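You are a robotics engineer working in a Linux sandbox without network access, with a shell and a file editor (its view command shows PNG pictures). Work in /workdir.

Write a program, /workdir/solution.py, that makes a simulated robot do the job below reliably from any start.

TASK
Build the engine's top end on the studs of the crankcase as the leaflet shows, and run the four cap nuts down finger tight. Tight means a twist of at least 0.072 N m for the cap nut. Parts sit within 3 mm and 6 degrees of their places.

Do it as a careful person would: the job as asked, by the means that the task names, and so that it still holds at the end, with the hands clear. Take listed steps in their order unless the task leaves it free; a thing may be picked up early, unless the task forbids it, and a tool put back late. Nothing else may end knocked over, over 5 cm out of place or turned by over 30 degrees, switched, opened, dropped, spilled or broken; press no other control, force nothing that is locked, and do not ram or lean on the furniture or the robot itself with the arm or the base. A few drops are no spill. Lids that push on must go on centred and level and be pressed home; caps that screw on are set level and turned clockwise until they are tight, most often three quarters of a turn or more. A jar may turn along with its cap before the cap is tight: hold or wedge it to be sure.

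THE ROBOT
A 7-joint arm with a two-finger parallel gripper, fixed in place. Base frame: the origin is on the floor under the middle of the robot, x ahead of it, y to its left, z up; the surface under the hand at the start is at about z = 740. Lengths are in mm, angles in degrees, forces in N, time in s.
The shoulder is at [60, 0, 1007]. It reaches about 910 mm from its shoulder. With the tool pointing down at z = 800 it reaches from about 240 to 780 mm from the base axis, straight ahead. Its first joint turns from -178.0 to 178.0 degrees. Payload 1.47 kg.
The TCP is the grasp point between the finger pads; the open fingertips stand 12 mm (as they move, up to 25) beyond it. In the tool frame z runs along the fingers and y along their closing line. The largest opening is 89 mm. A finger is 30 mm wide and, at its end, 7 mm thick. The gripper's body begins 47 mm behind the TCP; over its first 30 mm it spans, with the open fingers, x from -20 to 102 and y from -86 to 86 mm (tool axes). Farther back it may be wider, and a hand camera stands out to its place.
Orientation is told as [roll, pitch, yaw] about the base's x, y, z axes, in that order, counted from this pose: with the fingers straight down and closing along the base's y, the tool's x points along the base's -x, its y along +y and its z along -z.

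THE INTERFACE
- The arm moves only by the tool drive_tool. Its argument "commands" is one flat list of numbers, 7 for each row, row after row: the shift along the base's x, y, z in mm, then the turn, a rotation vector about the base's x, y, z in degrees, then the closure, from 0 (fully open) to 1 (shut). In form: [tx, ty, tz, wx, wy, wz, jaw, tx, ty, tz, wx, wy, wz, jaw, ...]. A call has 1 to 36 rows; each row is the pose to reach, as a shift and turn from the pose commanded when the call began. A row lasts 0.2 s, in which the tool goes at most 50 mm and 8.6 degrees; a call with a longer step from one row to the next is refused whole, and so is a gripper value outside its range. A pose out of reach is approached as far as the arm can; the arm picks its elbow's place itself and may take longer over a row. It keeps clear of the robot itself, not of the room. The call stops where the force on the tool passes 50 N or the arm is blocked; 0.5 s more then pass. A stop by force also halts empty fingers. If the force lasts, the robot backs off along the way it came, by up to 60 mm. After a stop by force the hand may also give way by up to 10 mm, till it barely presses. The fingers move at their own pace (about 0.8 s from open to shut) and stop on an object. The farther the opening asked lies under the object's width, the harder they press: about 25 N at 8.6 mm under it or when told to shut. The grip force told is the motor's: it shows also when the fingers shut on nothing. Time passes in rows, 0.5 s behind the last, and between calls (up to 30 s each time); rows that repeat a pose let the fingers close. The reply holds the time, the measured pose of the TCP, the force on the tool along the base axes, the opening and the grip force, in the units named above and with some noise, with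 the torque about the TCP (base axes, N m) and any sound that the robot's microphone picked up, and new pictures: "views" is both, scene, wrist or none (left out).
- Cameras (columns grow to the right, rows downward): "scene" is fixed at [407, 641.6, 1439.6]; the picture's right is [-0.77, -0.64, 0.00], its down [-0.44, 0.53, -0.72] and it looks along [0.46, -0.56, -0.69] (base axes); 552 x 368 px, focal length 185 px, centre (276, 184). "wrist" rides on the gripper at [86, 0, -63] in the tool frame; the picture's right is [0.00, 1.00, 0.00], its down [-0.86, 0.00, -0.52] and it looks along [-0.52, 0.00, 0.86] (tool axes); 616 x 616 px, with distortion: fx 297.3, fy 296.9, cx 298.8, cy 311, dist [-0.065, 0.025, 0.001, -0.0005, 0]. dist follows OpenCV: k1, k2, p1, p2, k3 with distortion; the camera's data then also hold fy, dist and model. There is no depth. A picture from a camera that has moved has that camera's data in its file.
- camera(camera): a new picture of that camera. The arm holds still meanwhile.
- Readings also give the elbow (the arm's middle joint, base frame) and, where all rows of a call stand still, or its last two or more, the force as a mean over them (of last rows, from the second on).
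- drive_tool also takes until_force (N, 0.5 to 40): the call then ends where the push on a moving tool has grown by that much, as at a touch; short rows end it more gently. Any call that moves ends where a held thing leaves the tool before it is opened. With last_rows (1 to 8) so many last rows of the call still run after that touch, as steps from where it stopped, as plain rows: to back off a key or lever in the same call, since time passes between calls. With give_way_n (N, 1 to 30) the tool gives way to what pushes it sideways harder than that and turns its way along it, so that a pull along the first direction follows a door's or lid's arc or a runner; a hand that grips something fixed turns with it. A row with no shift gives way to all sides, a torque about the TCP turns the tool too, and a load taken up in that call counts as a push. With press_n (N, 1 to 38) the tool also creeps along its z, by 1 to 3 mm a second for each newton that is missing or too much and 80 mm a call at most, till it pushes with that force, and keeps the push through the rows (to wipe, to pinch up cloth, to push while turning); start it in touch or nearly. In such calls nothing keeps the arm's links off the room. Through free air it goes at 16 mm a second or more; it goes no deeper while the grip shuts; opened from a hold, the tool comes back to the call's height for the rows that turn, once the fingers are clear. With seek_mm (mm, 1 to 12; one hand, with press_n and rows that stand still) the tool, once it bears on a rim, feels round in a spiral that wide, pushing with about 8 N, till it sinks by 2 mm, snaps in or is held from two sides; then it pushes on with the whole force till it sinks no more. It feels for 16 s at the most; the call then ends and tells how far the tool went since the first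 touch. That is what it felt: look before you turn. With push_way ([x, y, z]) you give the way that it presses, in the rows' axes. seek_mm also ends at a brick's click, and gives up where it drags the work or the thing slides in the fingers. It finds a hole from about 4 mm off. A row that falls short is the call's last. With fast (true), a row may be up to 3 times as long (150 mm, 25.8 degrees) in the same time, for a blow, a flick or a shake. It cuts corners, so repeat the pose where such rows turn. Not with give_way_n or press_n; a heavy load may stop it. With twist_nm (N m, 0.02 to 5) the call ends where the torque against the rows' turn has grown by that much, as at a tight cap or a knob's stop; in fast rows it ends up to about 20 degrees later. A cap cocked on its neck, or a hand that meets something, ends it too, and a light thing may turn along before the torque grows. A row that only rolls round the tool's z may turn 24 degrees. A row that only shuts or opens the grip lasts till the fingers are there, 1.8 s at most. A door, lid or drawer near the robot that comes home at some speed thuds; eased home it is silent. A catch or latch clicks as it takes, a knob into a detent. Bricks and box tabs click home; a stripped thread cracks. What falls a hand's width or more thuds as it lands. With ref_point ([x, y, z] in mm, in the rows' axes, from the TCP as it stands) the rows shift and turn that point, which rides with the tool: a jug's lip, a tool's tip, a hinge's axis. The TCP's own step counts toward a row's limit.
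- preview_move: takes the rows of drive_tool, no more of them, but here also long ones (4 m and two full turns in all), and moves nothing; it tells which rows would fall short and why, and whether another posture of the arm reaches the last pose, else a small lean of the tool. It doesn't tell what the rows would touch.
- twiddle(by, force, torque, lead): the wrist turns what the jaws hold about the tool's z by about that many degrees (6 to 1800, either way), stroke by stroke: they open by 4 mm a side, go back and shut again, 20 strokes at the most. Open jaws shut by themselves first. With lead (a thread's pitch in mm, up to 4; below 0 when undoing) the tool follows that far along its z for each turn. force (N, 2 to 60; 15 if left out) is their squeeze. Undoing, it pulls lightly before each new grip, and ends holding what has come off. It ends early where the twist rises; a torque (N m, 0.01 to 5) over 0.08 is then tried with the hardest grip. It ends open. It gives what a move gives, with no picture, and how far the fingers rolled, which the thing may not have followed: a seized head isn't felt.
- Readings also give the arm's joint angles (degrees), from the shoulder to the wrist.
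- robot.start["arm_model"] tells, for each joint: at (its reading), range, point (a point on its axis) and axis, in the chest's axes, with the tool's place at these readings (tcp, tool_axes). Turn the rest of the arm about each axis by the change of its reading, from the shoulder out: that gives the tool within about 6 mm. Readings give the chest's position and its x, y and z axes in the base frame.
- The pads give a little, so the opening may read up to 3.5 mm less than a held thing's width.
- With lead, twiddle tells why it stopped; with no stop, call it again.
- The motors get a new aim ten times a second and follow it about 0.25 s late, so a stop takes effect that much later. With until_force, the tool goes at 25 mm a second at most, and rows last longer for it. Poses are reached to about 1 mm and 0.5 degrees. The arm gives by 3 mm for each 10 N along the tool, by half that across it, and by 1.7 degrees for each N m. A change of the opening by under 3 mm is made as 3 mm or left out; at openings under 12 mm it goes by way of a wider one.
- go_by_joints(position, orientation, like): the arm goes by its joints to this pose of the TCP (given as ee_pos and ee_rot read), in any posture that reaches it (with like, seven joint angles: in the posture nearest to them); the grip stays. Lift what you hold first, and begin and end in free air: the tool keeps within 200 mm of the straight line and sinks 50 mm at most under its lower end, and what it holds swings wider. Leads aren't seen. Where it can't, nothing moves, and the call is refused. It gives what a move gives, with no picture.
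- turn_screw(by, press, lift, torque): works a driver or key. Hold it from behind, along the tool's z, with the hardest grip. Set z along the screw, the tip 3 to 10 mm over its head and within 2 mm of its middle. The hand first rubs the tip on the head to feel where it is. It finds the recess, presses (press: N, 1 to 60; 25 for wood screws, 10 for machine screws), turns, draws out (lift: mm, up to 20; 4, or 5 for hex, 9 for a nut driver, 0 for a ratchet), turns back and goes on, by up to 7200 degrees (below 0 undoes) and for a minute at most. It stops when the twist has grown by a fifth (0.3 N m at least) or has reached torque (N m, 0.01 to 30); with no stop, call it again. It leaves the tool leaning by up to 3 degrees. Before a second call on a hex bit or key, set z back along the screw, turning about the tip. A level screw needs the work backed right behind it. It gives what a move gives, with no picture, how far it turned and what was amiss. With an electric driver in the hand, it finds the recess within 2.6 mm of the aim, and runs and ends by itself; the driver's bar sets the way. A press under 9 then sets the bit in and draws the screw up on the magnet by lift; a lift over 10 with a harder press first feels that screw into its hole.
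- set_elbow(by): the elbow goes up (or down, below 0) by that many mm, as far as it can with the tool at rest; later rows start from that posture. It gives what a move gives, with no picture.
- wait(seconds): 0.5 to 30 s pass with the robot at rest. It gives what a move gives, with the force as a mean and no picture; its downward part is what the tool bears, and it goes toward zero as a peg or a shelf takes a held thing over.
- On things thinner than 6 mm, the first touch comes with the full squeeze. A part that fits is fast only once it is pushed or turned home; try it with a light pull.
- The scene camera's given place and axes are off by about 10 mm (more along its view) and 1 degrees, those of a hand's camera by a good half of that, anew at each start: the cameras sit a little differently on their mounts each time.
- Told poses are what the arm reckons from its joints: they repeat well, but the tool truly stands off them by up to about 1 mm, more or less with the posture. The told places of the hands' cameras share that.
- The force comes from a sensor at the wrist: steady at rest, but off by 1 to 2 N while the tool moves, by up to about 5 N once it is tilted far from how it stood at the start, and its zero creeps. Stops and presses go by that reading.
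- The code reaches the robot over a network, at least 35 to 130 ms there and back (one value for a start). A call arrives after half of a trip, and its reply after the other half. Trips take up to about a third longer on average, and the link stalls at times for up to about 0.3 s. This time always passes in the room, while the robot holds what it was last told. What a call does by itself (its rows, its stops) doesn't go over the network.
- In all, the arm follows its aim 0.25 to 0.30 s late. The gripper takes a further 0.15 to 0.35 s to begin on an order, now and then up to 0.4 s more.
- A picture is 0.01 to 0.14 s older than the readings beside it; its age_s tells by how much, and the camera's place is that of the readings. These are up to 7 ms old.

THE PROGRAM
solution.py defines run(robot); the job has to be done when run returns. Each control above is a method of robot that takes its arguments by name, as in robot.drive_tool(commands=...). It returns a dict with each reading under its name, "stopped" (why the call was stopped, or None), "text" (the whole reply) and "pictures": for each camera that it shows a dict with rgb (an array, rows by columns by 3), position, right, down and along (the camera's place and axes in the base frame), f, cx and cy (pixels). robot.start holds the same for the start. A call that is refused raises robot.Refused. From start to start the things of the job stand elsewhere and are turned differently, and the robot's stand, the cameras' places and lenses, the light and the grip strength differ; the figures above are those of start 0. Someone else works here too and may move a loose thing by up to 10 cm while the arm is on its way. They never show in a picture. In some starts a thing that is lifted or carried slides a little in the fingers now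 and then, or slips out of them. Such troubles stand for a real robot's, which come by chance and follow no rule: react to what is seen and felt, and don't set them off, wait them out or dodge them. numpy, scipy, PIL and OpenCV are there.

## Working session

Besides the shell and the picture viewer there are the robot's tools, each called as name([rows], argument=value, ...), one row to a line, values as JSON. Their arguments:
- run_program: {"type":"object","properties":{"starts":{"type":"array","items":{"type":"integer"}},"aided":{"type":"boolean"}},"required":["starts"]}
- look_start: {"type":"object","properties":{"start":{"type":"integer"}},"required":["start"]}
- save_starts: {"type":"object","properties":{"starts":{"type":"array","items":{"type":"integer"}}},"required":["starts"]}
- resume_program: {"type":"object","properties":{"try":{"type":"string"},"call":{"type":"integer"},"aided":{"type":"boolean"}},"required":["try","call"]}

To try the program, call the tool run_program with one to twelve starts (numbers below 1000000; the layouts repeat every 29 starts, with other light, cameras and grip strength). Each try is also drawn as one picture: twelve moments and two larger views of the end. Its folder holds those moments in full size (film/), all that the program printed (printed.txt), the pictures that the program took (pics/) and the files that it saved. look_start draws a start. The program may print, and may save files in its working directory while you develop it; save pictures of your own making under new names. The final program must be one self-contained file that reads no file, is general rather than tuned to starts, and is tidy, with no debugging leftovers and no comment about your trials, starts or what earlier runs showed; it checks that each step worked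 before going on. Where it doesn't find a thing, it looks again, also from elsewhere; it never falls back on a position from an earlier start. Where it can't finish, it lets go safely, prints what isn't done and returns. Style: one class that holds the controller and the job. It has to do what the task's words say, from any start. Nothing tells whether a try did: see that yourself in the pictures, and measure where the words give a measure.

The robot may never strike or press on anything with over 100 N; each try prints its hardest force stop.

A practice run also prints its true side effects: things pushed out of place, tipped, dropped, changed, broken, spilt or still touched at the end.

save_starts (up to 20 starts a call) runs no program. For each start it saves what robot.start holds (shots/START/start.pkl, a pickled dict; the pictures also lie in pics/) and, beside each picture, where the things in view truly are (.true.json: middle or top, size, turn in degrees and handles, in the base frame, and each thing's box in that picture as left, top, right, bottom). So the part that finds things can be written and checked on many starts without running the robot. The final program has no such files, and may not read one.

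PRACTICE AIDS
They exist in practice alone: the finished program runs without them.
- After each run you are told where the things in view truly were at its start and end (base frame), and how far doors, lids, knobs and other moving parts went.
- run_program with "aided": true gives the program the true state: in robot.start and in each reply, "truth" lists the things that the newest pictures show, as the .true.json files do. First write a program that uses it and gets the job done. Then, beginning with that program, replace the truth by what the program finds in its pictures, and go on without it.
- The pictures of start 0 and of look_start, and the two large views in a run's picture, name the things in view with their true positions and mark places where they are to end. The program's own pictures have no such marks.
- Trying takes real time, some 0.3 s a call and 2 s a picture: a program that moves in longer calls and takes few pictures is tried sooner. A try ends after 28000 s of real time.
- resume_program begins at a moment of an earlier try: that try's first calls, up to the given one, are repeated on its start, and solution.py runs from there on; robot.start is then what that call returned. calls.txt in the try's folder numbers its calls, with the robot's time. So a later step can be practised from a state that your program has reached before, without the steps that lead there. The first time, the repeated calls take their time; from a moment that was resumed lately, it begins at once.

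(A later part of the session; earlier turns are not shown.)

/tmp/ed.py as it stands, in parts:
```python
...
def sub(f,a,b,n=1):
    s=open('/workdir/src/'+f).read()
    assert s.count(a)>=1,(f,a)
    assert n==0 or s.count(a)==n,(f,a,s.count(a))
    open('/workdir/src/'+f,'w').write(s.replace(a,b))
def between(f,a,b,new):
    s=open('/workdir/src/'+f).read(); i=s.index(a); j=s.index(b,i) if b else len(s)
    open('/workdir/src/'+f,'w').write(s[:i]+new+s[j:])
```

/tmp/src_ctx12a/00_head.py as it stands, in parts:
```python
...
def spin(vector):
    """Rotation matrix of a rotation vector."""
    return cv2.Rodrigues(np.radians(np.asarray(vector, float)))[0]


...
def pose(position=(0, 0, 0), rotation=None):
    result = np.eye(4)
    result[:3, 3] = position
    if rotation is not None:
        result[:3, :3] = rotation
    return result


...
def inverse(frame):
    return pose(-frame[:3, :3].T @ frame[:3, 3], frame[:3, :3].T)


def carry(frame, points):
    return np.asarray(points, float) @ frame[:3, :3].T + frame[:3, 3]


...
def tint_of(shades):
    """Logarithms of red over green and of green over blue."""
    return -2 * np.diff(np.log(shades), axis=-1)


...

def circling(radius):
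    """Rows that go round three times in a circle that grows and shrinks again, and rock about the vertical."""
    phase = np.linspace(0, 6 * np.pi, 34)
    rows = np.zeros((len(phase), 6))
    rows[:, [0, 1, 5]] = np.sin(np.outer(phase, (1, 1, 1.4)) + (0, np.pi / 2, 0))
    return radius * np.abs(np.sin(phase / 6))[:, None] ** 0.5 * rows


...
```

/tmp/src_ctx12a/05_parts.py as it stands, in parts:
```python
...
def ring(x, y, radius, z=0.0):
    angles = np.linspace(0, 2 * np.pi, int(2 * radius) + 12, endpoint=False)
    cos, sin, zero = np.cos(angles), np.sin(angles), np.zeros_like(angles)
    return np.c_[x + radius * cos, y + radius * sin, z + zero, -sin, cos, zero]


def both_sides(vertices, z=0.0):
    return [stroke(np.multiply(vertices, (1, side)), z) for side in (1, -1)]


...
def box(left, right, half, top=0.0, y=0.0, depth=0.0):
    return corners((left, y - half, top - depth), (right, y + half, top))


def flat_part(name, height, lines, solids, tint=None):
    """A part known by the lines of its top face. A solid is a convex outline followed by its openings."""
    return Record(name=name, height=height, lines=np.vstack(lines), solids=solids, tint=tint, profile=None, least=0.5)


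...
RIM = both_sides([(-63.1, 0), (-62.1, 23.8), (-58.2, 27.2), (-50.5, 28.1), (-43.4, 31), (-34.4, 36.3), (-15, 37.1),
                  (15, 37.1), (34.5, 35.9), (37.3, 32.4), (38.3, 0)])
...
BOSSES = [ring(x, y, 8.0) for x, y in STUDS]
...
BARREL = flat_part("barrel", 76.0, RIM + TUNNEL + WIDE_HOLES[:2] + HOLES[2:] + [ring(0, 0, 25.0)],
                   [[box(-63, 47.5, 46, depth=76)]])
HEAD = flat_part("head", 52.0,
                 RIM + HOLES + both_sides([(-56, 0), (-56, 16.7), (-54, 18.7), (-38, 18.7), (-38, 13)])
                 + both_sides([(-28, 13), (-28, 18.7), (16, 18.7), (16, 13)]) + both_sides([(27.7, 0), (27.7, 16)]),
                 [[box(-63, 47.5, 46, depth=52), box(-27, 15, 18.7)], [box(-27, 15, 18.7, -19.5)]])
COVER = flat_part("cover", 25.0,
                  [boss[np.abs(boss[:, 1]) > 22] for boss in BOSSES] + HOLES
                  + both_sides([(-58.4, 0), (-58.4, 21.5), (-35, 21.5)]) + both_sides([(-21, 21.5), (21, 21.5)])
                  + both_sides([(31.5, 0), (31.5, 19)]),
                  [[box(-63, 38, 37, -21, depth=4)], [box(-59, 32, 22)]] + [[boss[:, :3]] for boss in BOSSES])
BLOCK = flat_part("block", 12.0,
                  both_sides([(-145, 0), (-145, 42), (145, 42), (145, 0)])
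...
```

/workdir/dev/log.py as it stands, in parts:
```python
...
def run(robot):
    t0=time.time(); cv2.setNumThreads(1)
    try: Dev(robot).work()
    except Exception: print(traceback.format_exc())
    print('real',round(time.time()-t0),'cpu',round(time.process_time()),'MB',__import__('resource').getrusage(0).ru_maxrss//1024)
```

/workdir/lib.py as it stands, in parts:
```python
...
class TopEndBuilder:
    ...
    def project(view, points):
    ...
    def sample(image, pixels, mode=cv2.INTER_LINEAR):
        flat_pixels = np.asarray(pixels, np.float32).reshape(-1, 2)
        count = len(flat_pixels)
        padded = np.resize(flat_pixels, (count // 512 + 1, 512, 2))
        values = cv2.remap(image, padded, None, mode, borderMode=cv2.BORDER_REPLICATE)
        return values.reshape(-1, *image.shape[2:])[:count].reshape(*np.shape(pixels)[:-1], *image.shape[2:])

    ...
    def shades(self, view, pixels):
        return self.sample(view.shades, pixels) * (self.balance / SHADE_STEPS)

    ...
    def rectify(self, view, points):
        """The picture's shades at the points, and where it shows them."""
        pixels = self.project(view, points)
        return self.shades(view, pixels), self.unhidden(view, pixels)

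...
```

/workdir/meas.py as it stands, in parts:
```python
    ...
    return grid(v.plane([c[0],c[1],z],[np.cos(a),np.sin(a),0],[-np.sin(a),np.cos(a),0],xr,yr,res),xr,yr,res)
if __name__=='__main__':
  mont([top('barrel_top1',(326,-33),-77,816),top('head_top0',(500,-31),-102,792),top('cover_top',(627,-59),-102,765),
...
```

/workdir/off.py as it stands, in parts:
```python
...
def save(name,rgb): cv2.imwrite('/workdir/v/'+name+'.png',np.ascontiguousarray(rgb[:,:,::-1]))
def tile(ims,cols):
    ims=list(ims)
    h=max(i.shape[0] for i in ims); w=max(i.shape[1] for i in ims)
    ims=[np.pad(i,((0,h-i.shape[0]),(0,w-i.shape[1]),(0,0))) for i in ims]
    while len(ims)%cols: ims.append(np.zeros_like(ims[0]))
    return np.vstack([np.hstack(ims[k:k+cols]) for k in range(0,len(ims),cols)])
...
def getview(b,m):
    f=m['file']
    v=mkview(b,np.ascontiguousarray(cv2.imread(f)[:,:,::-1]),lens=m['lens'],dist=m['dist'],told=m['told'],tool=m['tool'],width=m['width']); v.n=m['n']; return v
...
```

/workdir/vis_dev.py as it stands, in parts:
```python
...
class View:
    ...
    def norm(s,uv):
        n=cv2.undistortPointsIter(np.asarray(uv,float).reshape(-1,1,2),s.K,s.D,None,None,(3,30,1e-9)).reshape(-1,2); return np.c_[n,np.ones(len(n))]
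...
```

View /workdir/v/a.png

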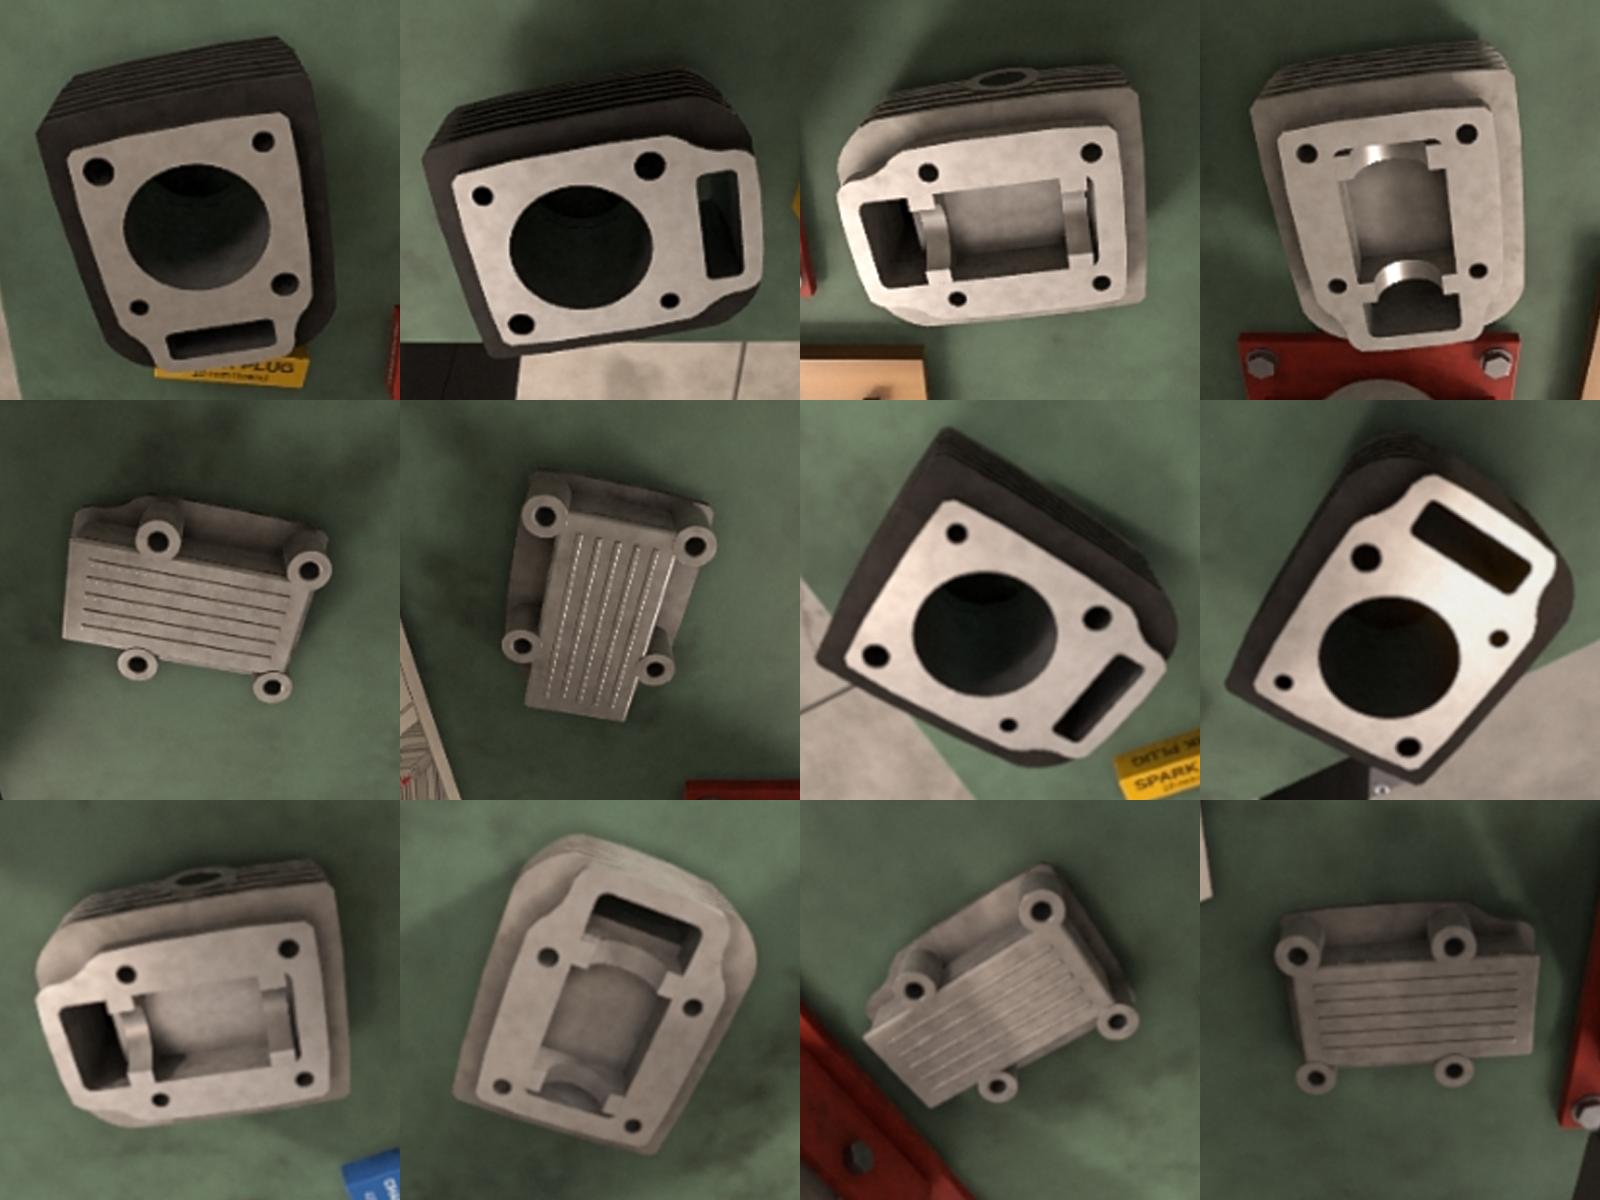

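```bash
cd /workdir; python3 - <<'E'
import sys; sys.path.insert(0,'/tmp')
from ed import *
sub('00_head.py','''def circling(radius):''','''def grey_of(shades):
    return np.clip((0.19 - np.linalg.norm(tint_of(shades) - (0.06, 0.05), axis=-1)) / 0.08, 0, 1)


def circling(radius):''')
sub('05_parts.py','''def flat_part(name,''','''def prism_of(lines, top, bottom):
    outline = cv2.convexHull(np.float32(np.vstack(lines)[:, :2]))
    return np.array([(x, y, z) for x, y in cv2.approxPolyDP(outline, 0.7, True)[:, 0] for z in (top, bottom)])


def flat_part(name,''')
sub('05_parts.py','''BLOCK = flat_part("block"''','''FINS = both_sides([(-63, 0), (-62, 25), (-58, 35), (-51, 41), (-38, 45), (0, 46), (43, 45), (47, 40), (47.5, 0)])
HULLS = {BARREL: [prism_of(RIM, 0, -64), prism_of(FINS, -5, -59), prism_of([ring(0, 0, 28)], -64, -76)],
         HEAD: [prism_of(RIM, 0, -52), prism_of(FINS, -17, -50)],
         COVER: [prism_of(RIM, -21, -25), box(-59, 32, 22, depth=21)] + [prism_of([boss], 0, -21) for boss in BOSSES]}
BLOCK = flat_part("block"''')
E
./mk.sh log.py
cat > /tmp/a5.py <<'E'
import sys; sys.path.insert(0,'/workdir')
from off import *
ims=[]
def show(b,v,P,F):
    c=carry(F,(-8,0,-P.height/2)); half=90; size=320
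    cc=b.project(v,c); st=v.lens[0,0]/carry(inverse(v.eye),c)[2]*2*half/size
    px=cc+st*(np.moveaxis(np.mgrid[:size,:size][::-1],0,-1)-size/2)
    im=b.sample(v.rgb,px).copy(); g=np.repeat(np.uint8(255*grey_of(b.shades(v,px)))[...,None],3,2).copy()
    for h in HULLS[P]:
        p=cv2.convexHull(np.int32((b.project(v,carry(F,h))-cc)/st+size/2))
        cv2.polylines(im,[p],True,(255,0,255)); cv2.polylines(g,[p],True,(255,0,255))
    return [im,g]
if __name__=='__main__':
  for name in ('054_start177','054_start185'):
    b=run(name)
    for P in (BARREL,HEAD):
        L=[m for m in b.M if m['tag']=='locate' and m['info'][0]==P.name]
        F=[m for m in b.M if m['tag']=='confirm' and m['info'][0]==P.name][0]['info'][1]
        ims+=show(b,getview(b,L[0]),P,F)
  b=run('044_start133'); L=[m for m in b.M if m['n']>326 and m['tag']=='scan'][:12]
  c=np.array([472,135,799.]); V=[getview(b,m) for m in L]
  V=sorted([v for v in V if b.rectify(v,c[None])[1][0]],key=lambda v:np.linalg.norm(b.project(v,c)-(308,250)))
  for s in (1,-1):
    F=pose(c,spin((0,0,138))@spin((90*s,0,0)))@pose((7.9,0,38))
    for v in V[:2]: ims+=show(b,v,BARREL,F)
  save('a',tile(ims,4))
E
python3 /tmp/a5.py
```

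```text
(no output)
```

View /workdir/v/a.png

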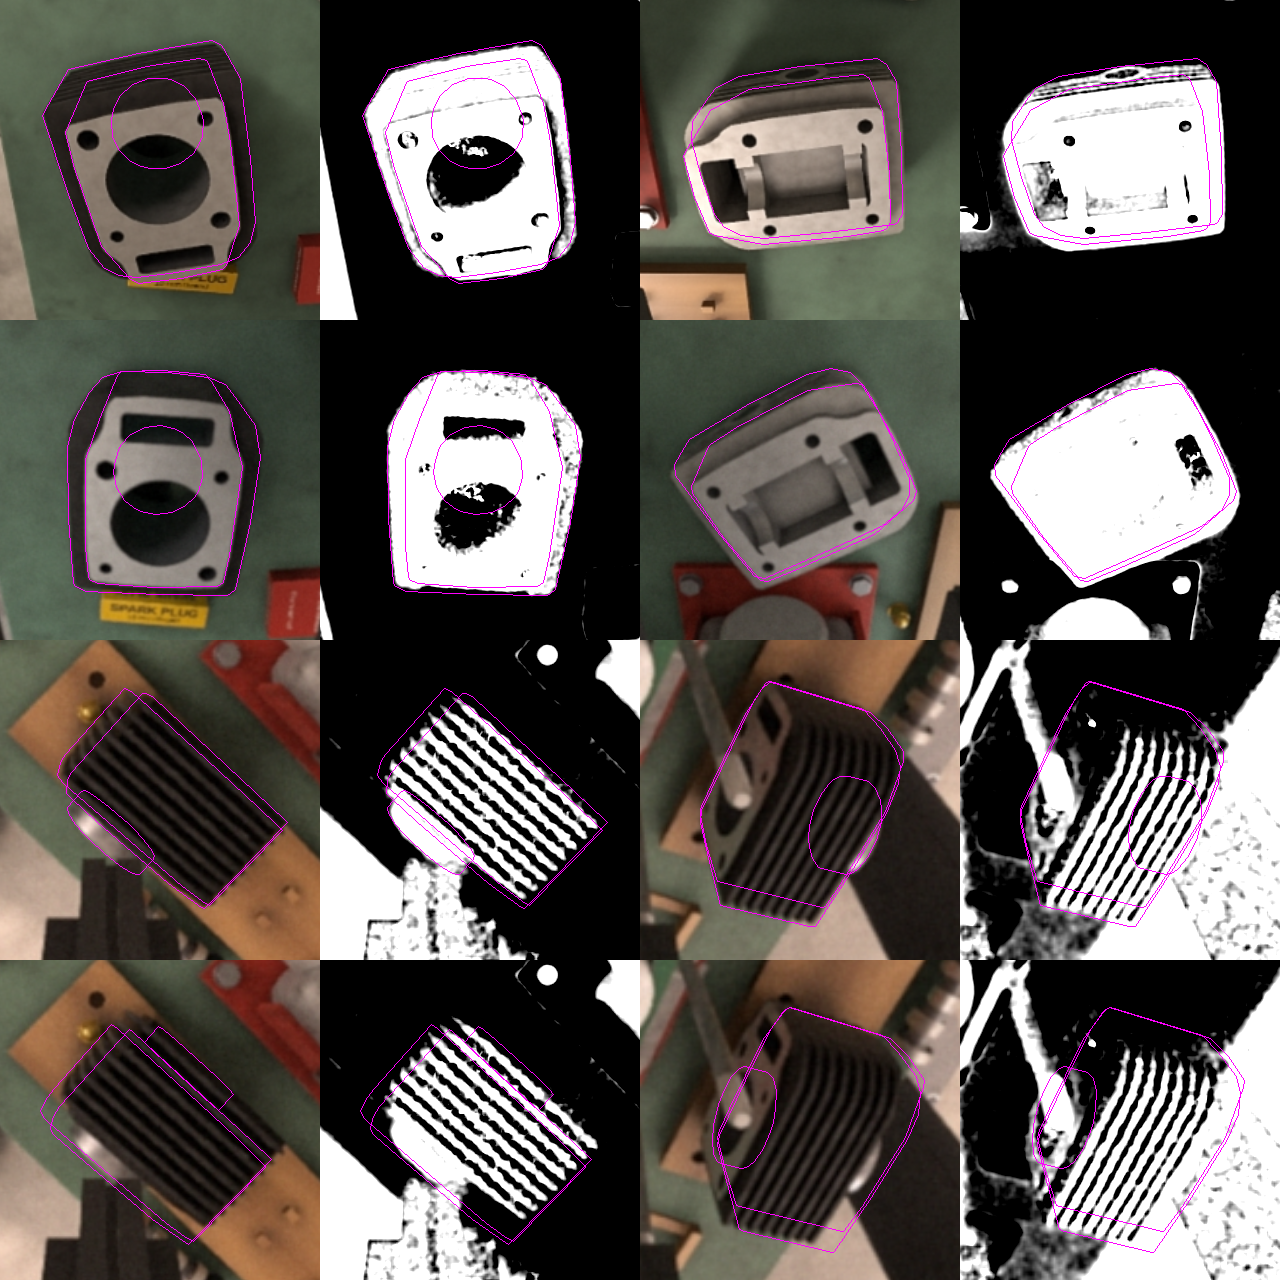

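```bash
cd /workdir; python3 - <<'E'
import sys; sys.path.insert(0,'/tmp')
from ed import *
between('00_head.py','def grey_of(shades):','def circling(radius):','''def casting_of(shades):
    """Grey or black, even in the glow of the wood; neither green nor brightly warm."""
    red, yellow = np.moveaxis(tint_of(shades), -1, 0)
    return np.clip(np.minimum(red - 0.5 * yellow + 0.15, 0.26 - red * shades.mean(-1) / 10) / 0.08, 0, 1)


''')
sub('05_parts.py','prism_of(FINS, -5, -59)','prism_of(FINS, -4, -60)')
sub('05_parts.py','prism_of(FINS, -17, -50)','prism_of(FINS, -11, -50)')
E
grep -n "def circling" -B6 src/00_head.py; ./mk.sh log.py; sed -i 's/grey_of/casting_of/' /tmp/a5.py; python3 /tmp/a5.py
```

```text
164-def casting_of(shades):
165-    """Grey or black, even in the glow of the wood; neither green nor brightly warm."""
166-    red, yellow = np.moveaxis(tint_of(shades), -1, 0)
167-    return np.clip(np.minimum(red - 0.5 * yellow + 0.15, 0.26 - red * shades.mean(-1) / 10) / 0.08, 0, 1)
168-
169-
170:def circling(radius):
```

View /workdir/v/a.png

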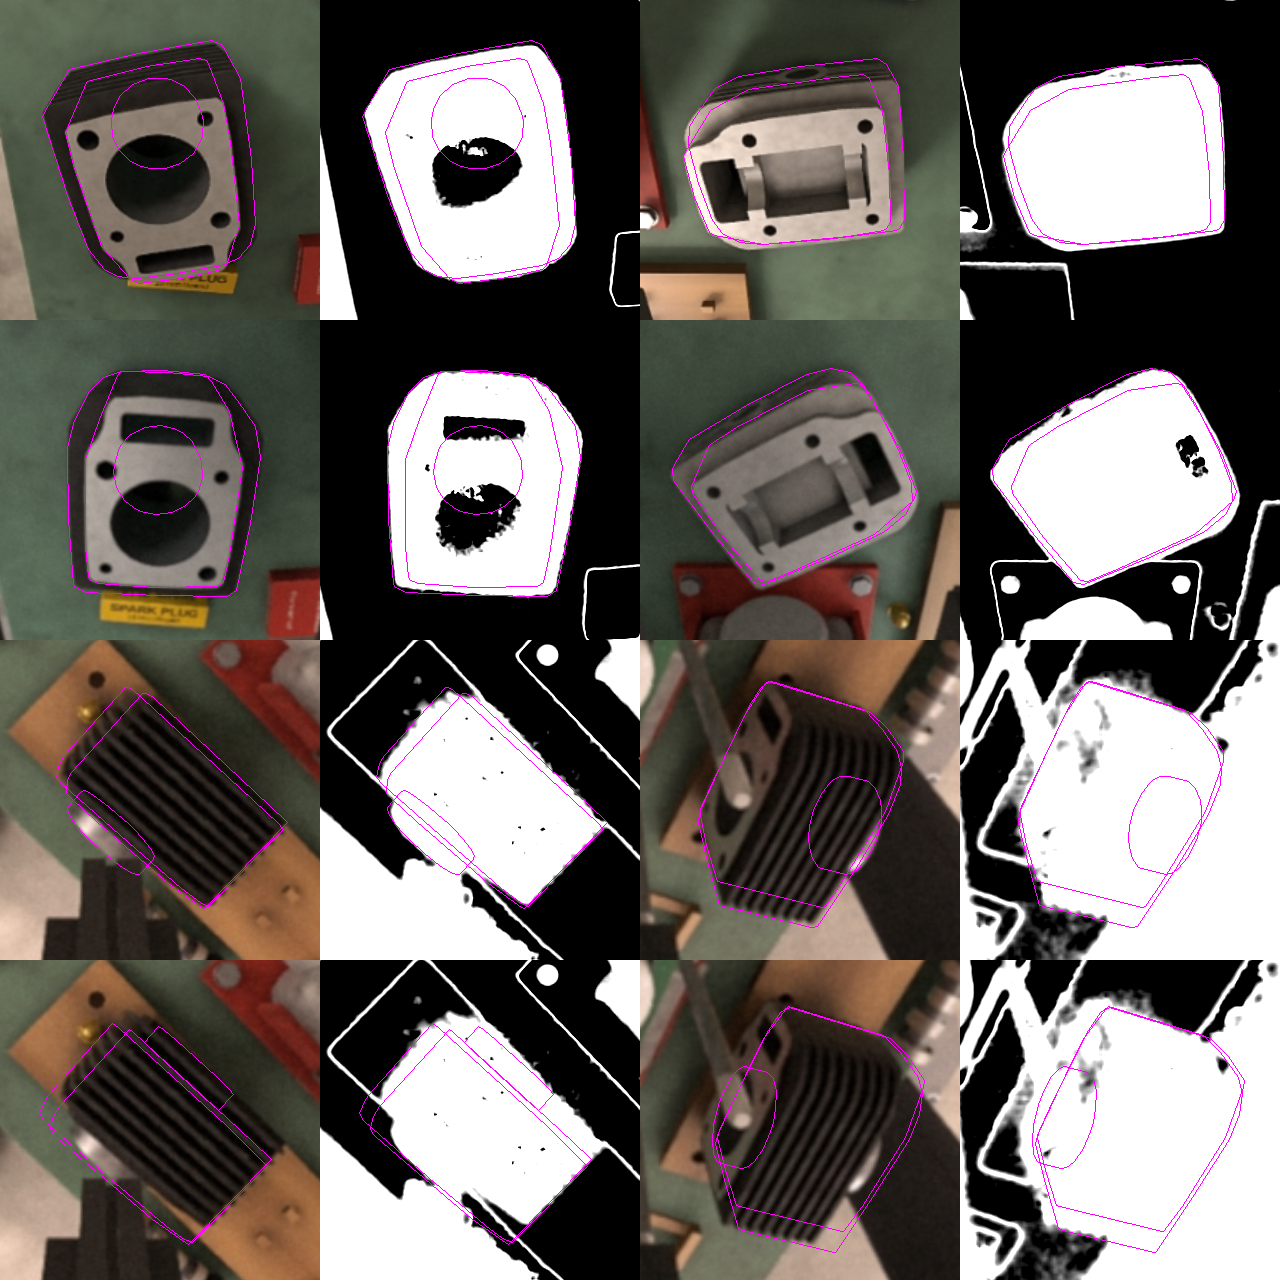

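```bash
cd /workdir; wc -l src/*; cat src/00_head.py src/05_parts.py src/10_init.py
```

```text
   217 src/00_head.py
   152 src/05_parts.py
    30 src/10_init.py
   131 src/20_motion.py
   126 src/30_camera.py
    90 src/40_edges.py
    98 src/45_relief.py
   291 src/50_finding.py
   118 src/55_travel.py
   162 src/57_looking.py
   304 src/60_grasps.py
   174 src/65_dragging.py
   166 src/70_handling.py
   175 src/80_job.py
  2234 total
"""Builds an engine's top end on the studs of its crankcase.

Lengths are in mm and angles in degrees. A pose is a 4 x 4 matrix. A part's frame
has its origin on the cylinder's axis in its top face, x away from the chain
tunnel and z up; the engine's frame is the same, on the crankcase's deck.
"""
import contextlib
import functools
import heapq
import itertools
import re

import cv2
import numpy as np
from scipy import fft
from scipy.optimize import least_squares
from scipy.spatial.transform import Rotation

UP = np.array([0.0, 0.0, 1.0])
TOOL_DOWN = np.diag([-1.0, 1.0, -1.0])
ON_ITS_SIDE = np.array([[0.0, 0.0, 1.0], [0.0, 1.0, 0.0], [-1.0, 0.0, 0.0]])
FULL_OPEN = 88.8
CAMERA_PITCH = 31.2
SHADE_STEPS = np.float32(4000)
BENCH_SHADE = np.sqrt(np.float32([88, 100, 80]))


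class Mishap(Exception):
    """A step didn't go as planned; it may be tried again."""


SETBACKS = (Mishap, ValueError, cv2.error)


class Record:
    """A bundle of named values that equals only itself."""

    def __init__(self, **values):
        self.__dict__.update(values)


def unit(v):
    v = np.asarray(v, float)
    return v / np.maximum(np.linalg.norm(v, axis=-1, keepdims=True), 1e-9)


def spin(vector):
    """Rotation matrix of a rotation vector."""
    return cv2.Rodrigues(np.radians(np.asarray(vector, float)))[0]


def turn_of(matrix):
    """Rotation vector of a rotation matrix."""
    return Rotation.from_matrix(matrix[:3, :3]).as_rotvec(degrees=True)


def pose(position=(0, 0, 0), rotation=None):
    result = np.eye(4)
    result[:3, 3] = position
    if rotation is not None:
        result[:3, :3] = rotation
    return result


def flat(x, y, z, yaw=0.0):
    return pose((x, y, z), spin((0, 0, yaw)))


def inverse(frame):
    return pose(-frame[:3, :3].T @ frame[:3, 3], frame[:3, :3].T)


def carry(frame, points):
    return np.asarray(points, float) @ frame[:3, :3].T + frame[:3, 3]


def shifted(frame, shift):
    return pose(frame[:3, 3] + shift, frame[:3, :3])


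def gap(a, b):
    """Distance and angle between two poses."""
    return np.linalg.norm(b[:3, 3] - a[:3, 3]), np.linalg.norm(turn_of(b @ inverse(a)))


def blend(a, b, part):
    return pose(a[:3, 3] + part * (b[:3, 3] - a[:3, 3]), spin(part * turn_of(b @ inverse(a))) @ a[:3, :3])


def heading(vector):
    return np.degrees(np.arctan2(vector[1], vector[0]))


def bearing(angle):
    return np.array([np.cos(np.radians(angle)), np.sin(np.radians(angle)), 0.0])


def wrap(angle):
    return (angle + 180.0) % 360.0 - 180.0


def angle_between(a, b):
    return np.degrees(np.arccos(np.clip(unit(a) @ unit(b), -1, 1)))


def attitude(side, lean=0.0, roll=0.0):
    """Tool axes with the camera toward the heading `side` and the hand leaning that way."""
    return spin((0, 0, side + 180)) @ spin((0, -lean, 0)) @ spin((roll, 0, 0)) @ TOOL_DOWN


def tip_reach(width):
    """How far the fingertips stand beyond the TCP; they move on an arc."""
    swing = 35.5 - (FULL_OPEN - width) / 2
    return np.sqrt(55.0 ** 2 - swing ** 2) - 30.0


def first(entry):
    return entry[0]


def climb(rate, values, moves, steps):
    """Raises rate(values) by trying each move at each step size; returns the rate and the values."""
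    best = rate(values)
    for step in steps:
        for move in itertools.chain(*zip(moves, -moves)):
            while (score := rate(values + step * move)) > best:
                values, best = values + step * move, score
    return best, values


def disc(radius):
    x, y = np.mgrid[-int(radius):int(radius) + 1, -int(radius):int(radius) + 1]
    return (np.hypot(x, y) <= radius + 0.25).astype(np.uint8)


def peaks(score, radius, least):
    """Indices of the local maxima above a level, the highest first."""
    score = score.astype(np.float32)
    tops = np.argwhere((score > least) & (score >= cv2.dilate(score, disc(radius))))
    return [tuple(top) for top in tops[np.argsort(-score[tuple(tops.T)])]]


def light_of(shades):
    """Logarithm of the brightness. Shades are the square roots of red, green and blue."""
    return 2 * np.log(shades.mean(-1))


def tint_of(shades):
    """Logarithms of red over green and of green over blue."""
    return -2 * np.diff(np.log(shades), axis=-1)


def brass_of(shades):
    red, yellow = np.moveaxis(tint_of(shades), -1, 0)
    return np.clip((yellow - np.maximum(np.abs(red), 0.2) - 0.15) / 0.2, 0, 1)


def steel_of(shades):
    red, yellow = np.moveaxis(tint_of(shades), -1, 0)
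    grey = 0.18 - np.maximum(np.abs(red - 0.05) - 0.02, np.abs(yellow - 0.04))
    return np.clip(np.minimum(red - 0.5 * yellow + 0.14, grey) / 0.08, 0, 1)


def casting_of(shades):
    """Grey or black, even in the glow of the wood; neither green nor brightly warm."""
    red, yellow = np.moveaxis(tint_of(shades), -1, 0)
    return np.clip(np.minimum(red - 0.5 * yellow + 0.15, 0.26 - red * shades.mean(-1) / 10) / 0.08, 0, 1)


def circling(radius):
    """Rows that go round three times in a circle that grows and shrinks again, and rock about the vertical."""
    phase = np.linspace(0, 6 * np.pi, 34)
    rows = np.zeros((len(phase), 6))
    rows[:, [0, 1, 5]] = np.sin(np.outer(phase, (1, 1, 1.4)) + (0, np.pi / 2, 0))
    return radius * np.abs(np.sin(phase / 6))[:, None] ** 0.5 * rows


def lying(frame):
    return abs(frame[2, 2]) < 0.7


def corners(low, high):
    return np.array(list(itertools.product(*zip(low, high))), float)


def hand_pieces(width):
    """The hand as hexahedra in the tool frame: four corners at each of two levels."""
    def prism(x0, y0, z0, x1, y1, z1):
        return np.array([[x, y, z] for xs, ys, z in ((x0, y0, z0), (x1, y1, z1))
                         for x in xs for y in ys], float)

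    tip, half = tip_reach(width), width / 2
    finger = [prism((-15, 15), (half, half + 7), tip, (-15, 15), (half, half + 7), tip - 15),
              prism((-16, 16), (half, half + 10), tip - 15, (-16, 16), (half, half + 11), tip - 38),
              prism((-16, 16), (half + 2, half + 20), tip - 38, (-16, 16), (half + 2, half + 30), tip - 55),
              prism((-8, 8), (half + 5, half + 36), tip - 55, (-8, 8), (25, half + 42), tip - 80)]
    body = [prism((-20, 29), (-49, 49), -47, (-38, 38), (-45, 45), -150),
            prism((-58, -20), (-17, 17), -77, (-58, -20), (-17, 17), -116),
            prism((80, 100), (-20, 20), -52, (72, 110), (-20, 20), -75),
            prism((60, 110), (-20, 20), -75, (30, 90), (-20, 20), -115)]
    return finger + [piece * (1, -1, 1) for piece in finger] + body


@functools.cache
def hand_points(width, fineness=1):
    """Points on the fingers and on the rest of the hand, close enough that no stud fits between them."""
    def skin(piece, spacing):
        piece = piece.reshape(2, 2, 2, 3)
        counts = [int(np.linalg.norm(np.diff(piece, axis=axis), axis=-1).max() / spacing) + 2 for axis in range(3)]
        a, b, c = (np.linspace((1, 0), (0, 1), count) for count in counts)
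        outer = np.pad(np.zeros(np.subtract(counts, 2), bool), 1, constant_values=True)
        return np.einsum("ai,bj,ck,ijkn->abcn", a, b, c, piece)[outer]

    pieces = hand_pieces(width)
    return [np.asfortranarray(np.vstack([skin(piece, spacing / fineness) for piece in group]), np.float32)
            for group, spacing in ((pieces[:8], 4.5), (pieces[8:], 7))]


def stroke(vertices, z=0.0):
    """Points and tangents along a line of (x, y) vertices."""
    vertices = np.c_[vertices, np.full(len(vertices), z)]
    pieces = []
    for start, end in zip(vertices, vertices[1:]):
        count = int(np.linalg.norm(end - start) / 2.5) + 1
        parts = (np.arange(count)[:, None] + 0.5) / count
        pieces.append(np.c_[start + parts * (end - start), np.tile(unit(end - start), (count, 1))])
    return np.vstack(pieces)


def ring(x, y, radius, z=0.0):
    angles = np.linspace(0, 2 * np.pi, int(2 * radius) + 12, endpoint=False)
    cos, sin, zero = np.cos(angles), np.sin(angles), np.zeros_like(angles)
    return np.c_[x + radius * cos, y + radius * sin, z + zero, -sin, cos, zero]


def both_sides(vertices, z=0.0):
    return [stroke(np.multiply(vertices, (1, side)), z) for side in (1, -1)]


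def window(left, right, half):
    return both_sides([(left, 0), (left, half - 2), (left + 2, half), (right - 2, half), (right, half - 2), (right, 0)])


def box(left, right, half, top=0.0, y=0.0, depth=0.0):
    return corners((left, y - half, top - depth), (right, y + half, top))


def prism_of(lines, top, bottom):
    outline = cv2.convexHull(np.float32(np.vstack(lines)[:, :2]))
    return np.array([(x, y, z) for x, y in cv2.approxPolyDP(outline, 0.7, True)[:, 0] for z in (top, bottom)])


def flat_part(name, height, lines, solids, tint=None):
    """A part known by the lines of its top face. A solid is a convex outline followed by its openings."""
    return Record(name=name, height=height, lines=np.vstack(lines), solids=solids, tint=tint, profile=None, least=0.5)


def turned_part(name, least, profile, rims):
    """A part known by its (z, radius) profile and the rims that show; its origin is on its axis."""
    profile = np.array(profile, float)
    cloud = np.vstack([ring(0, 0, radius, z) for z, radius in profile])[:, :3]
    return Record(name=name, height=profile[-1, 0], lines=np.vstack([ring(0, 0, radius, z) for z, radius in rims]),
                  solids=[[cloud]], tint=None, profile=profile, least=least)


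def gasket(name, height, openings, lines, tint):
    outlines = [np.vstack(outline)[:, :3] for outline in [RIM] + openings]
    return flat_part(name, height, RIM + WIDE_HOLES + sum(openings, lines), [outlines], tint)


DECK, PISTON_TOP, STUD_TIP = 100.0, 39.0, 153.5
STUDS = np.array([(28.0, 27.0), (-28.0, -27.0), (28.0, -27.0), (-28.0, 27.0)])
RIM = both_sides([(-63.1, 0), (-62.1, 23.8), (-58.2, 27.2), (-50.5, 28.1), (-43.4, 31), (-34.4, 36.3), (-15, 37.1),
                  (15, 37.1), (34.5, 35.9), (37.3, 32.4), (38.3, 0)])
RIM_BAND = np.vstack(RIM)[:, :3] * (0.94, 0.91, 1) - (0.7, 0, 0)
TUNNEL = window(-55.7, -42.2, 20.6)
WIDE_HOLES = [ring(x, y, 5.1) for x, y in STUDS]
HOLES = [ring(x, y, 3.5) for x, y in STUDS]
BOSSES = [ring(x, y, 8.0) for x, y in STUDS]
RAILS = (-135, -89, -23, 23, 89, 135)

BASE_GASKET = gasket("base gasket", 1.0, [TUNNEL, [ring(0, 0, 28.2)]], [], (-0.35, 0.3))
FIRE_GASKET = gasket("fire ring gasket", 1.5, [TUNNEL, [ring(0, 0, 25.2)]], [ring(0, 0, 28.5)], (0.07, 0.05))
COVER_GASKET = gasket("cover gasket", 1.0, [window(-55.7, 28, 18.6)], [], (0.72, 0.75))
BARREL = flat_part("barrel", 76.0, RIM + TUNNEL + WIDE_HOLES[:2] + HOLES[2:] + [ring(0, 0, 25.0)],
                   [[box(-63, 47.5, 46, depth=76)]])
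HEAD = flat_part("head", 52.0,
                 RIM + HOLES + both_sides([(-56, 0), (-56, 16.7), (-54, 18.7), (-38, 18.7), (-38, 13)])
                 + both_sides([(-28, 13), (-28, 18.7), (16, 18.7), (16, 13)]) + both_sides([(27.7, 0), (27.7, 16)]),
                 [[box(-63, 47.5, 46, depth=52), box(-27, 15, 18.7)], [box(-27, 15, 18.7, -19.5)]])
COVER = flat_part("cover", 25.0,
                  [boss[np.abs(boss[:, 1]) > 22] for boss in BOSSES] + HOLES
                  + both_sides([(-58.4, 0), (-58.4, 21.5), (-35, 21.5)]) + both_sides([(-21, 21.5), (21, 21.5)])
                  + both_sides([(31.5, 0), (31.5, 19)]),
                  [[box(-63, 38, 37, -21, depth=4)], [box(-59, 32, 22)]] + [[boss[:, :3]] for boss in BOSSES])
FINS = both_sides([(-63, 0), (-62, 25), (-58, 35), (-51, 41), (-38, 45), (0, 46), (43, 45), (47, 40), (47.5, 0)])
HULLS = {BARREL: [prism_of(RIM, 0, -64), prism_of(FINS, -4, -60), prism_of([ring(0, 0, 28)], -64, -76)],
         HEAD: [prism_of(RIM, 0, -52), prism_of(FINS, -11, -50)],
         COVER: [prism_of(RIM, -21, -25), box(-59, 32, 22, depth=21)] + [prism_of([boss], 0, -21) for boss in BOSSES]}
BLOCK = flat_part("block", 12.0,
                  both_sides([(-145, 0), (-145, 42), (145, 42), (145, 0)])
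                  + [ring(x, 20, 5.1) for x in (-128, -88, -48, -8)],
                  [[box(-145, 145, 42)]] + [[box(x - 5, x + 5, 3.5, 7, y)] for x in (62, 116) for y in (-11, 11)])
RACK = flat_part("rack", 12.0,
                 [stroke([(side * 52, y - 4), (side * 66, y - 4), (side * 66, y + 4), (side * 52, y + 4)])
                  for y in RAILS for side in (-1, 1)]
                 + [stroke([(x, -130), (x, 130)], -6) for x in (-64, -54, 54, 64)],
                 [[box(-66, 66, 4, 0, y)] for y in RAILS] + [[box(x - 5, x + 5, 139, -5)] for x in (-59, 59)])
CASE_BODY = (-66, 52, 55, 81)
CASE_BLOCKS = ((-100, 88, 72, 8), (-13, 2, 69, 43), (-60, 50, 62, 50), CASE_BODY, (-66, 44, 43, 91), (-64, 39, 38, DECK))
CASE_POSTS = ([(x, y, 7.5, 14) for x in (-88, 76) for y in (-60, 60)] + [(x, y, 3, DECK + STUD_TIP) for x, y in STUDS]
              + [(0, 0, 25, DECK + PISTON_TOP)])
CRANKCASE = flat_part("crankcase", DECK, RIM + TUNNEL + [ring(0, 0, 25.0, PISTON_TOP)],
                      [[box(left, right, half, top - DECK)] for left, right, half, top in CASE_BLOCKS]
                      + [[ring(x, y, radius, top - DECK)[:, :3]] for x, y, radius, top in CASE_POSTS])
DRUM_SIZES, DRUM_AXIS = ((52, 74, 34), (-88, -66, 38), (-93, -88, 9)), -50.0
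DRUMS = flat_part("the crankcase's round ends", 0.0, RIM,
                  [[box(left, right, radius * bearing(angle)[0], DRUM_AXIS + radius * bearing(angle + 15)[1])]
                   for left, right, radius in DRUM_SIZES for angle in range(0, 90, 15)])
FIXTURES = (CRANKCASE, DRUMS, BLOCK, RACK)
DOWEL = turned_part("dowel", 0.35, [(0, 5), (16, 5)], [(0, 5), (16, 5), (16, 3.4), (0, 3.4)])
NUT = turned_part("cap nut", 0.6, [(0, 7.7), (1.5, 7.7), (1.5, 6.5), (9.5, 6.5), (9.5, 6), (10.5, 6), (12.8, 5.55),
                              (14.7, 4.25), (16, 2.3), (16.5, 0.3)], [(0, 7.7), (1.5, 7.7), (9.5, 6.5)])
CAMSHAFT = turned_part("camshaft", 0.35, [(-39, 15.5), (-34, 15.5), (-34, 7), (-23, 7), (-23, 13), (-15, 13), (-15, 7),
                                    (-5, 7), (-5, 10), (5, 10), (5, 7), (13, 7), (13, 10), (23, 10), (23, 7), (31, 7),
                                    (31, 13), (39, 13)],
                       [(-39, 15.5), (-34, 15.5), (-23, 13), (-15, 13), (-5, 10), (5, 10), (13, 10), (23, 10),
                        (31, 13), (39, 13)])
SPROCKET = np.vstack([ring(0, 0, radius, -36.5)[:, :3] for radius in (10, 13)])
END_FOR_END = pose((0, 0, 16), TOOL_DOWN)
GASKETS, CASTINGS = (BASE_GASKET, FIRE_GASKET, COVER_GASKET), (BARREL, HEAD, COVER)
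STACK = ([(DOWEL, pose((*stud, -8))) for stud in STUDS[:2]]
         + [(BASE_GASKET, pose((0, 0, 1))), (BARREL, pose((0, 0, 65)))]
         + [(DOWEL, pose((*stud, 57))) for stud in STUDS[:2]]
         + [(FIRE_GASKET, pose((0, 0, 66.5))), (HEAD, pose((0, 0, 118.5))),
            (CAMSHAFT, pose((-14.3, 0, 118), ON_ITS_SIDE)), (COVER_GASKET, pose((0, 0, 119.5))),
            (COVER, pose((0, 0, 144.5)))]
         + [(NUT, pose((*stud, 144.5))) for stud in STUDS])
STRIPS = {BASE_GASKET: (10, 9), FIRE_GASKET: (13, 12), COVER_GASKET: (10, 18.5)}
TOUCH_SPOTS = {COVER: [(-45, 0, 0), (-12, 0, 0), (20, 0, 0)], BARREL: [(0, -31, 0), (0, 31, 0), (32, 0, 0), (-34, 0, 0)],
               HEAD: [(0, -28, 0), (0, 28, 0), (33, 0, 0)]}
DRAG_PRESS = {BARREL: 20, HEAD: 20, COVER: 9}
METALS = {NUT: brass_of, DOWEL: steel_of}
NUT_LYING, NUT_LEANING = 98.0, 33.0
RESTS = {NUT: {0: 0, 10: 0.3, 20: 1, 30: 2.5, NUT_LYING: 7, 80: 8, 120: 8},
         DOWEL: {0: 0, 10: 1, 18: 3, 90: 7}, CAMSHAFT: {90: 0}}
LEAFLET_LEAN, LEAFLET_HEIGHT = 26.0, 270.0
MARGINS, CRAMPED = (1, 3, 6, 10, 16, 24), (3.0, 1.2, 0.4, 0.0)
BOWL = np.vstack([ring(0, 0, np.sin(angle), -np.cos(angle))[:, :3] for angle in np.radians([10, 30, 50, 70, 90])])
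FOREARM = np.array([(0, 28), (0, 62), (45, 20), (45, 60), (90, 15), (90, 55), (135, 30), (180, 8), (225, 0), (270, 0)]
                   + [(along, -8) for along in (0, 30, 60, 90, 135, 180)])
JOINT_RESERVE = np.array([(57, 57), (10, 10), (10, 10), (18, 15), (15, 15), (10, 10), (18, 18)])
TALLEST, CRUISE, CEILING, FARTHEST = 85.0, 310.0, 440.0, 930.0
HOVER, SLANT_IN, DOWEL_FALL = 22.0, 35.0, 26.0
DETOUR, AWKWARD = 7.0, 25.0
NUT_TWIST = 0.12
PRESSING_WIDTH = 65.0
AREA, SEARCHED = np.array([560, 460]), np.array([400, 320])


@functools.cache
def bulk(part):
    """Points all over a part's outside, or over the box that holds it."""
    cloud = np.vstack([solid[0] for solid in part.solids])
    if part.profile is not None:
        return cloud
    low, high = cloud.min(0), cloud.max(0)
    xs, ys = (np.linspace(a, b, int((b - a) / 12) + 2) for a, b in zip(low[:2], high))
    return np.array(list(itertools.product(xs, ys, (-part.height, 0))))


class TopEndBuilder:
    """The controller and the job."""

    def __init__(self, robot):
        self.robot = robot
        start = robot.start
        self.read(start)
        self.jaw = 0.0
        self.aim = self.tool
        model = start["arm_model"]
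        chest = np.array(start["chest position"])
        self.arm = Record(at=np.array(model["at"]), limits=np.array(model["range"]),
                          points=np.array(model["point"]) + chest, axes=unit(model["axis"]),
                          tool=self.tool.copy())
        self.shoulder = self.arm.points[0]
        self.mount = self.told_axes = None
        self.balance = np.ones(3, np.float32)
        self.bench = 740.0
        self.area = self.to_cells = self.engine = self.drums = self.ground = self.bench_top = None
        self.overviews = []
        self.things = []
        self.built = []
        self.held = self.strayed = None
        self.failed = []
        self.unreached = []
        self.doubtful = []
        self.questioned = []
        self.scans = 0
```

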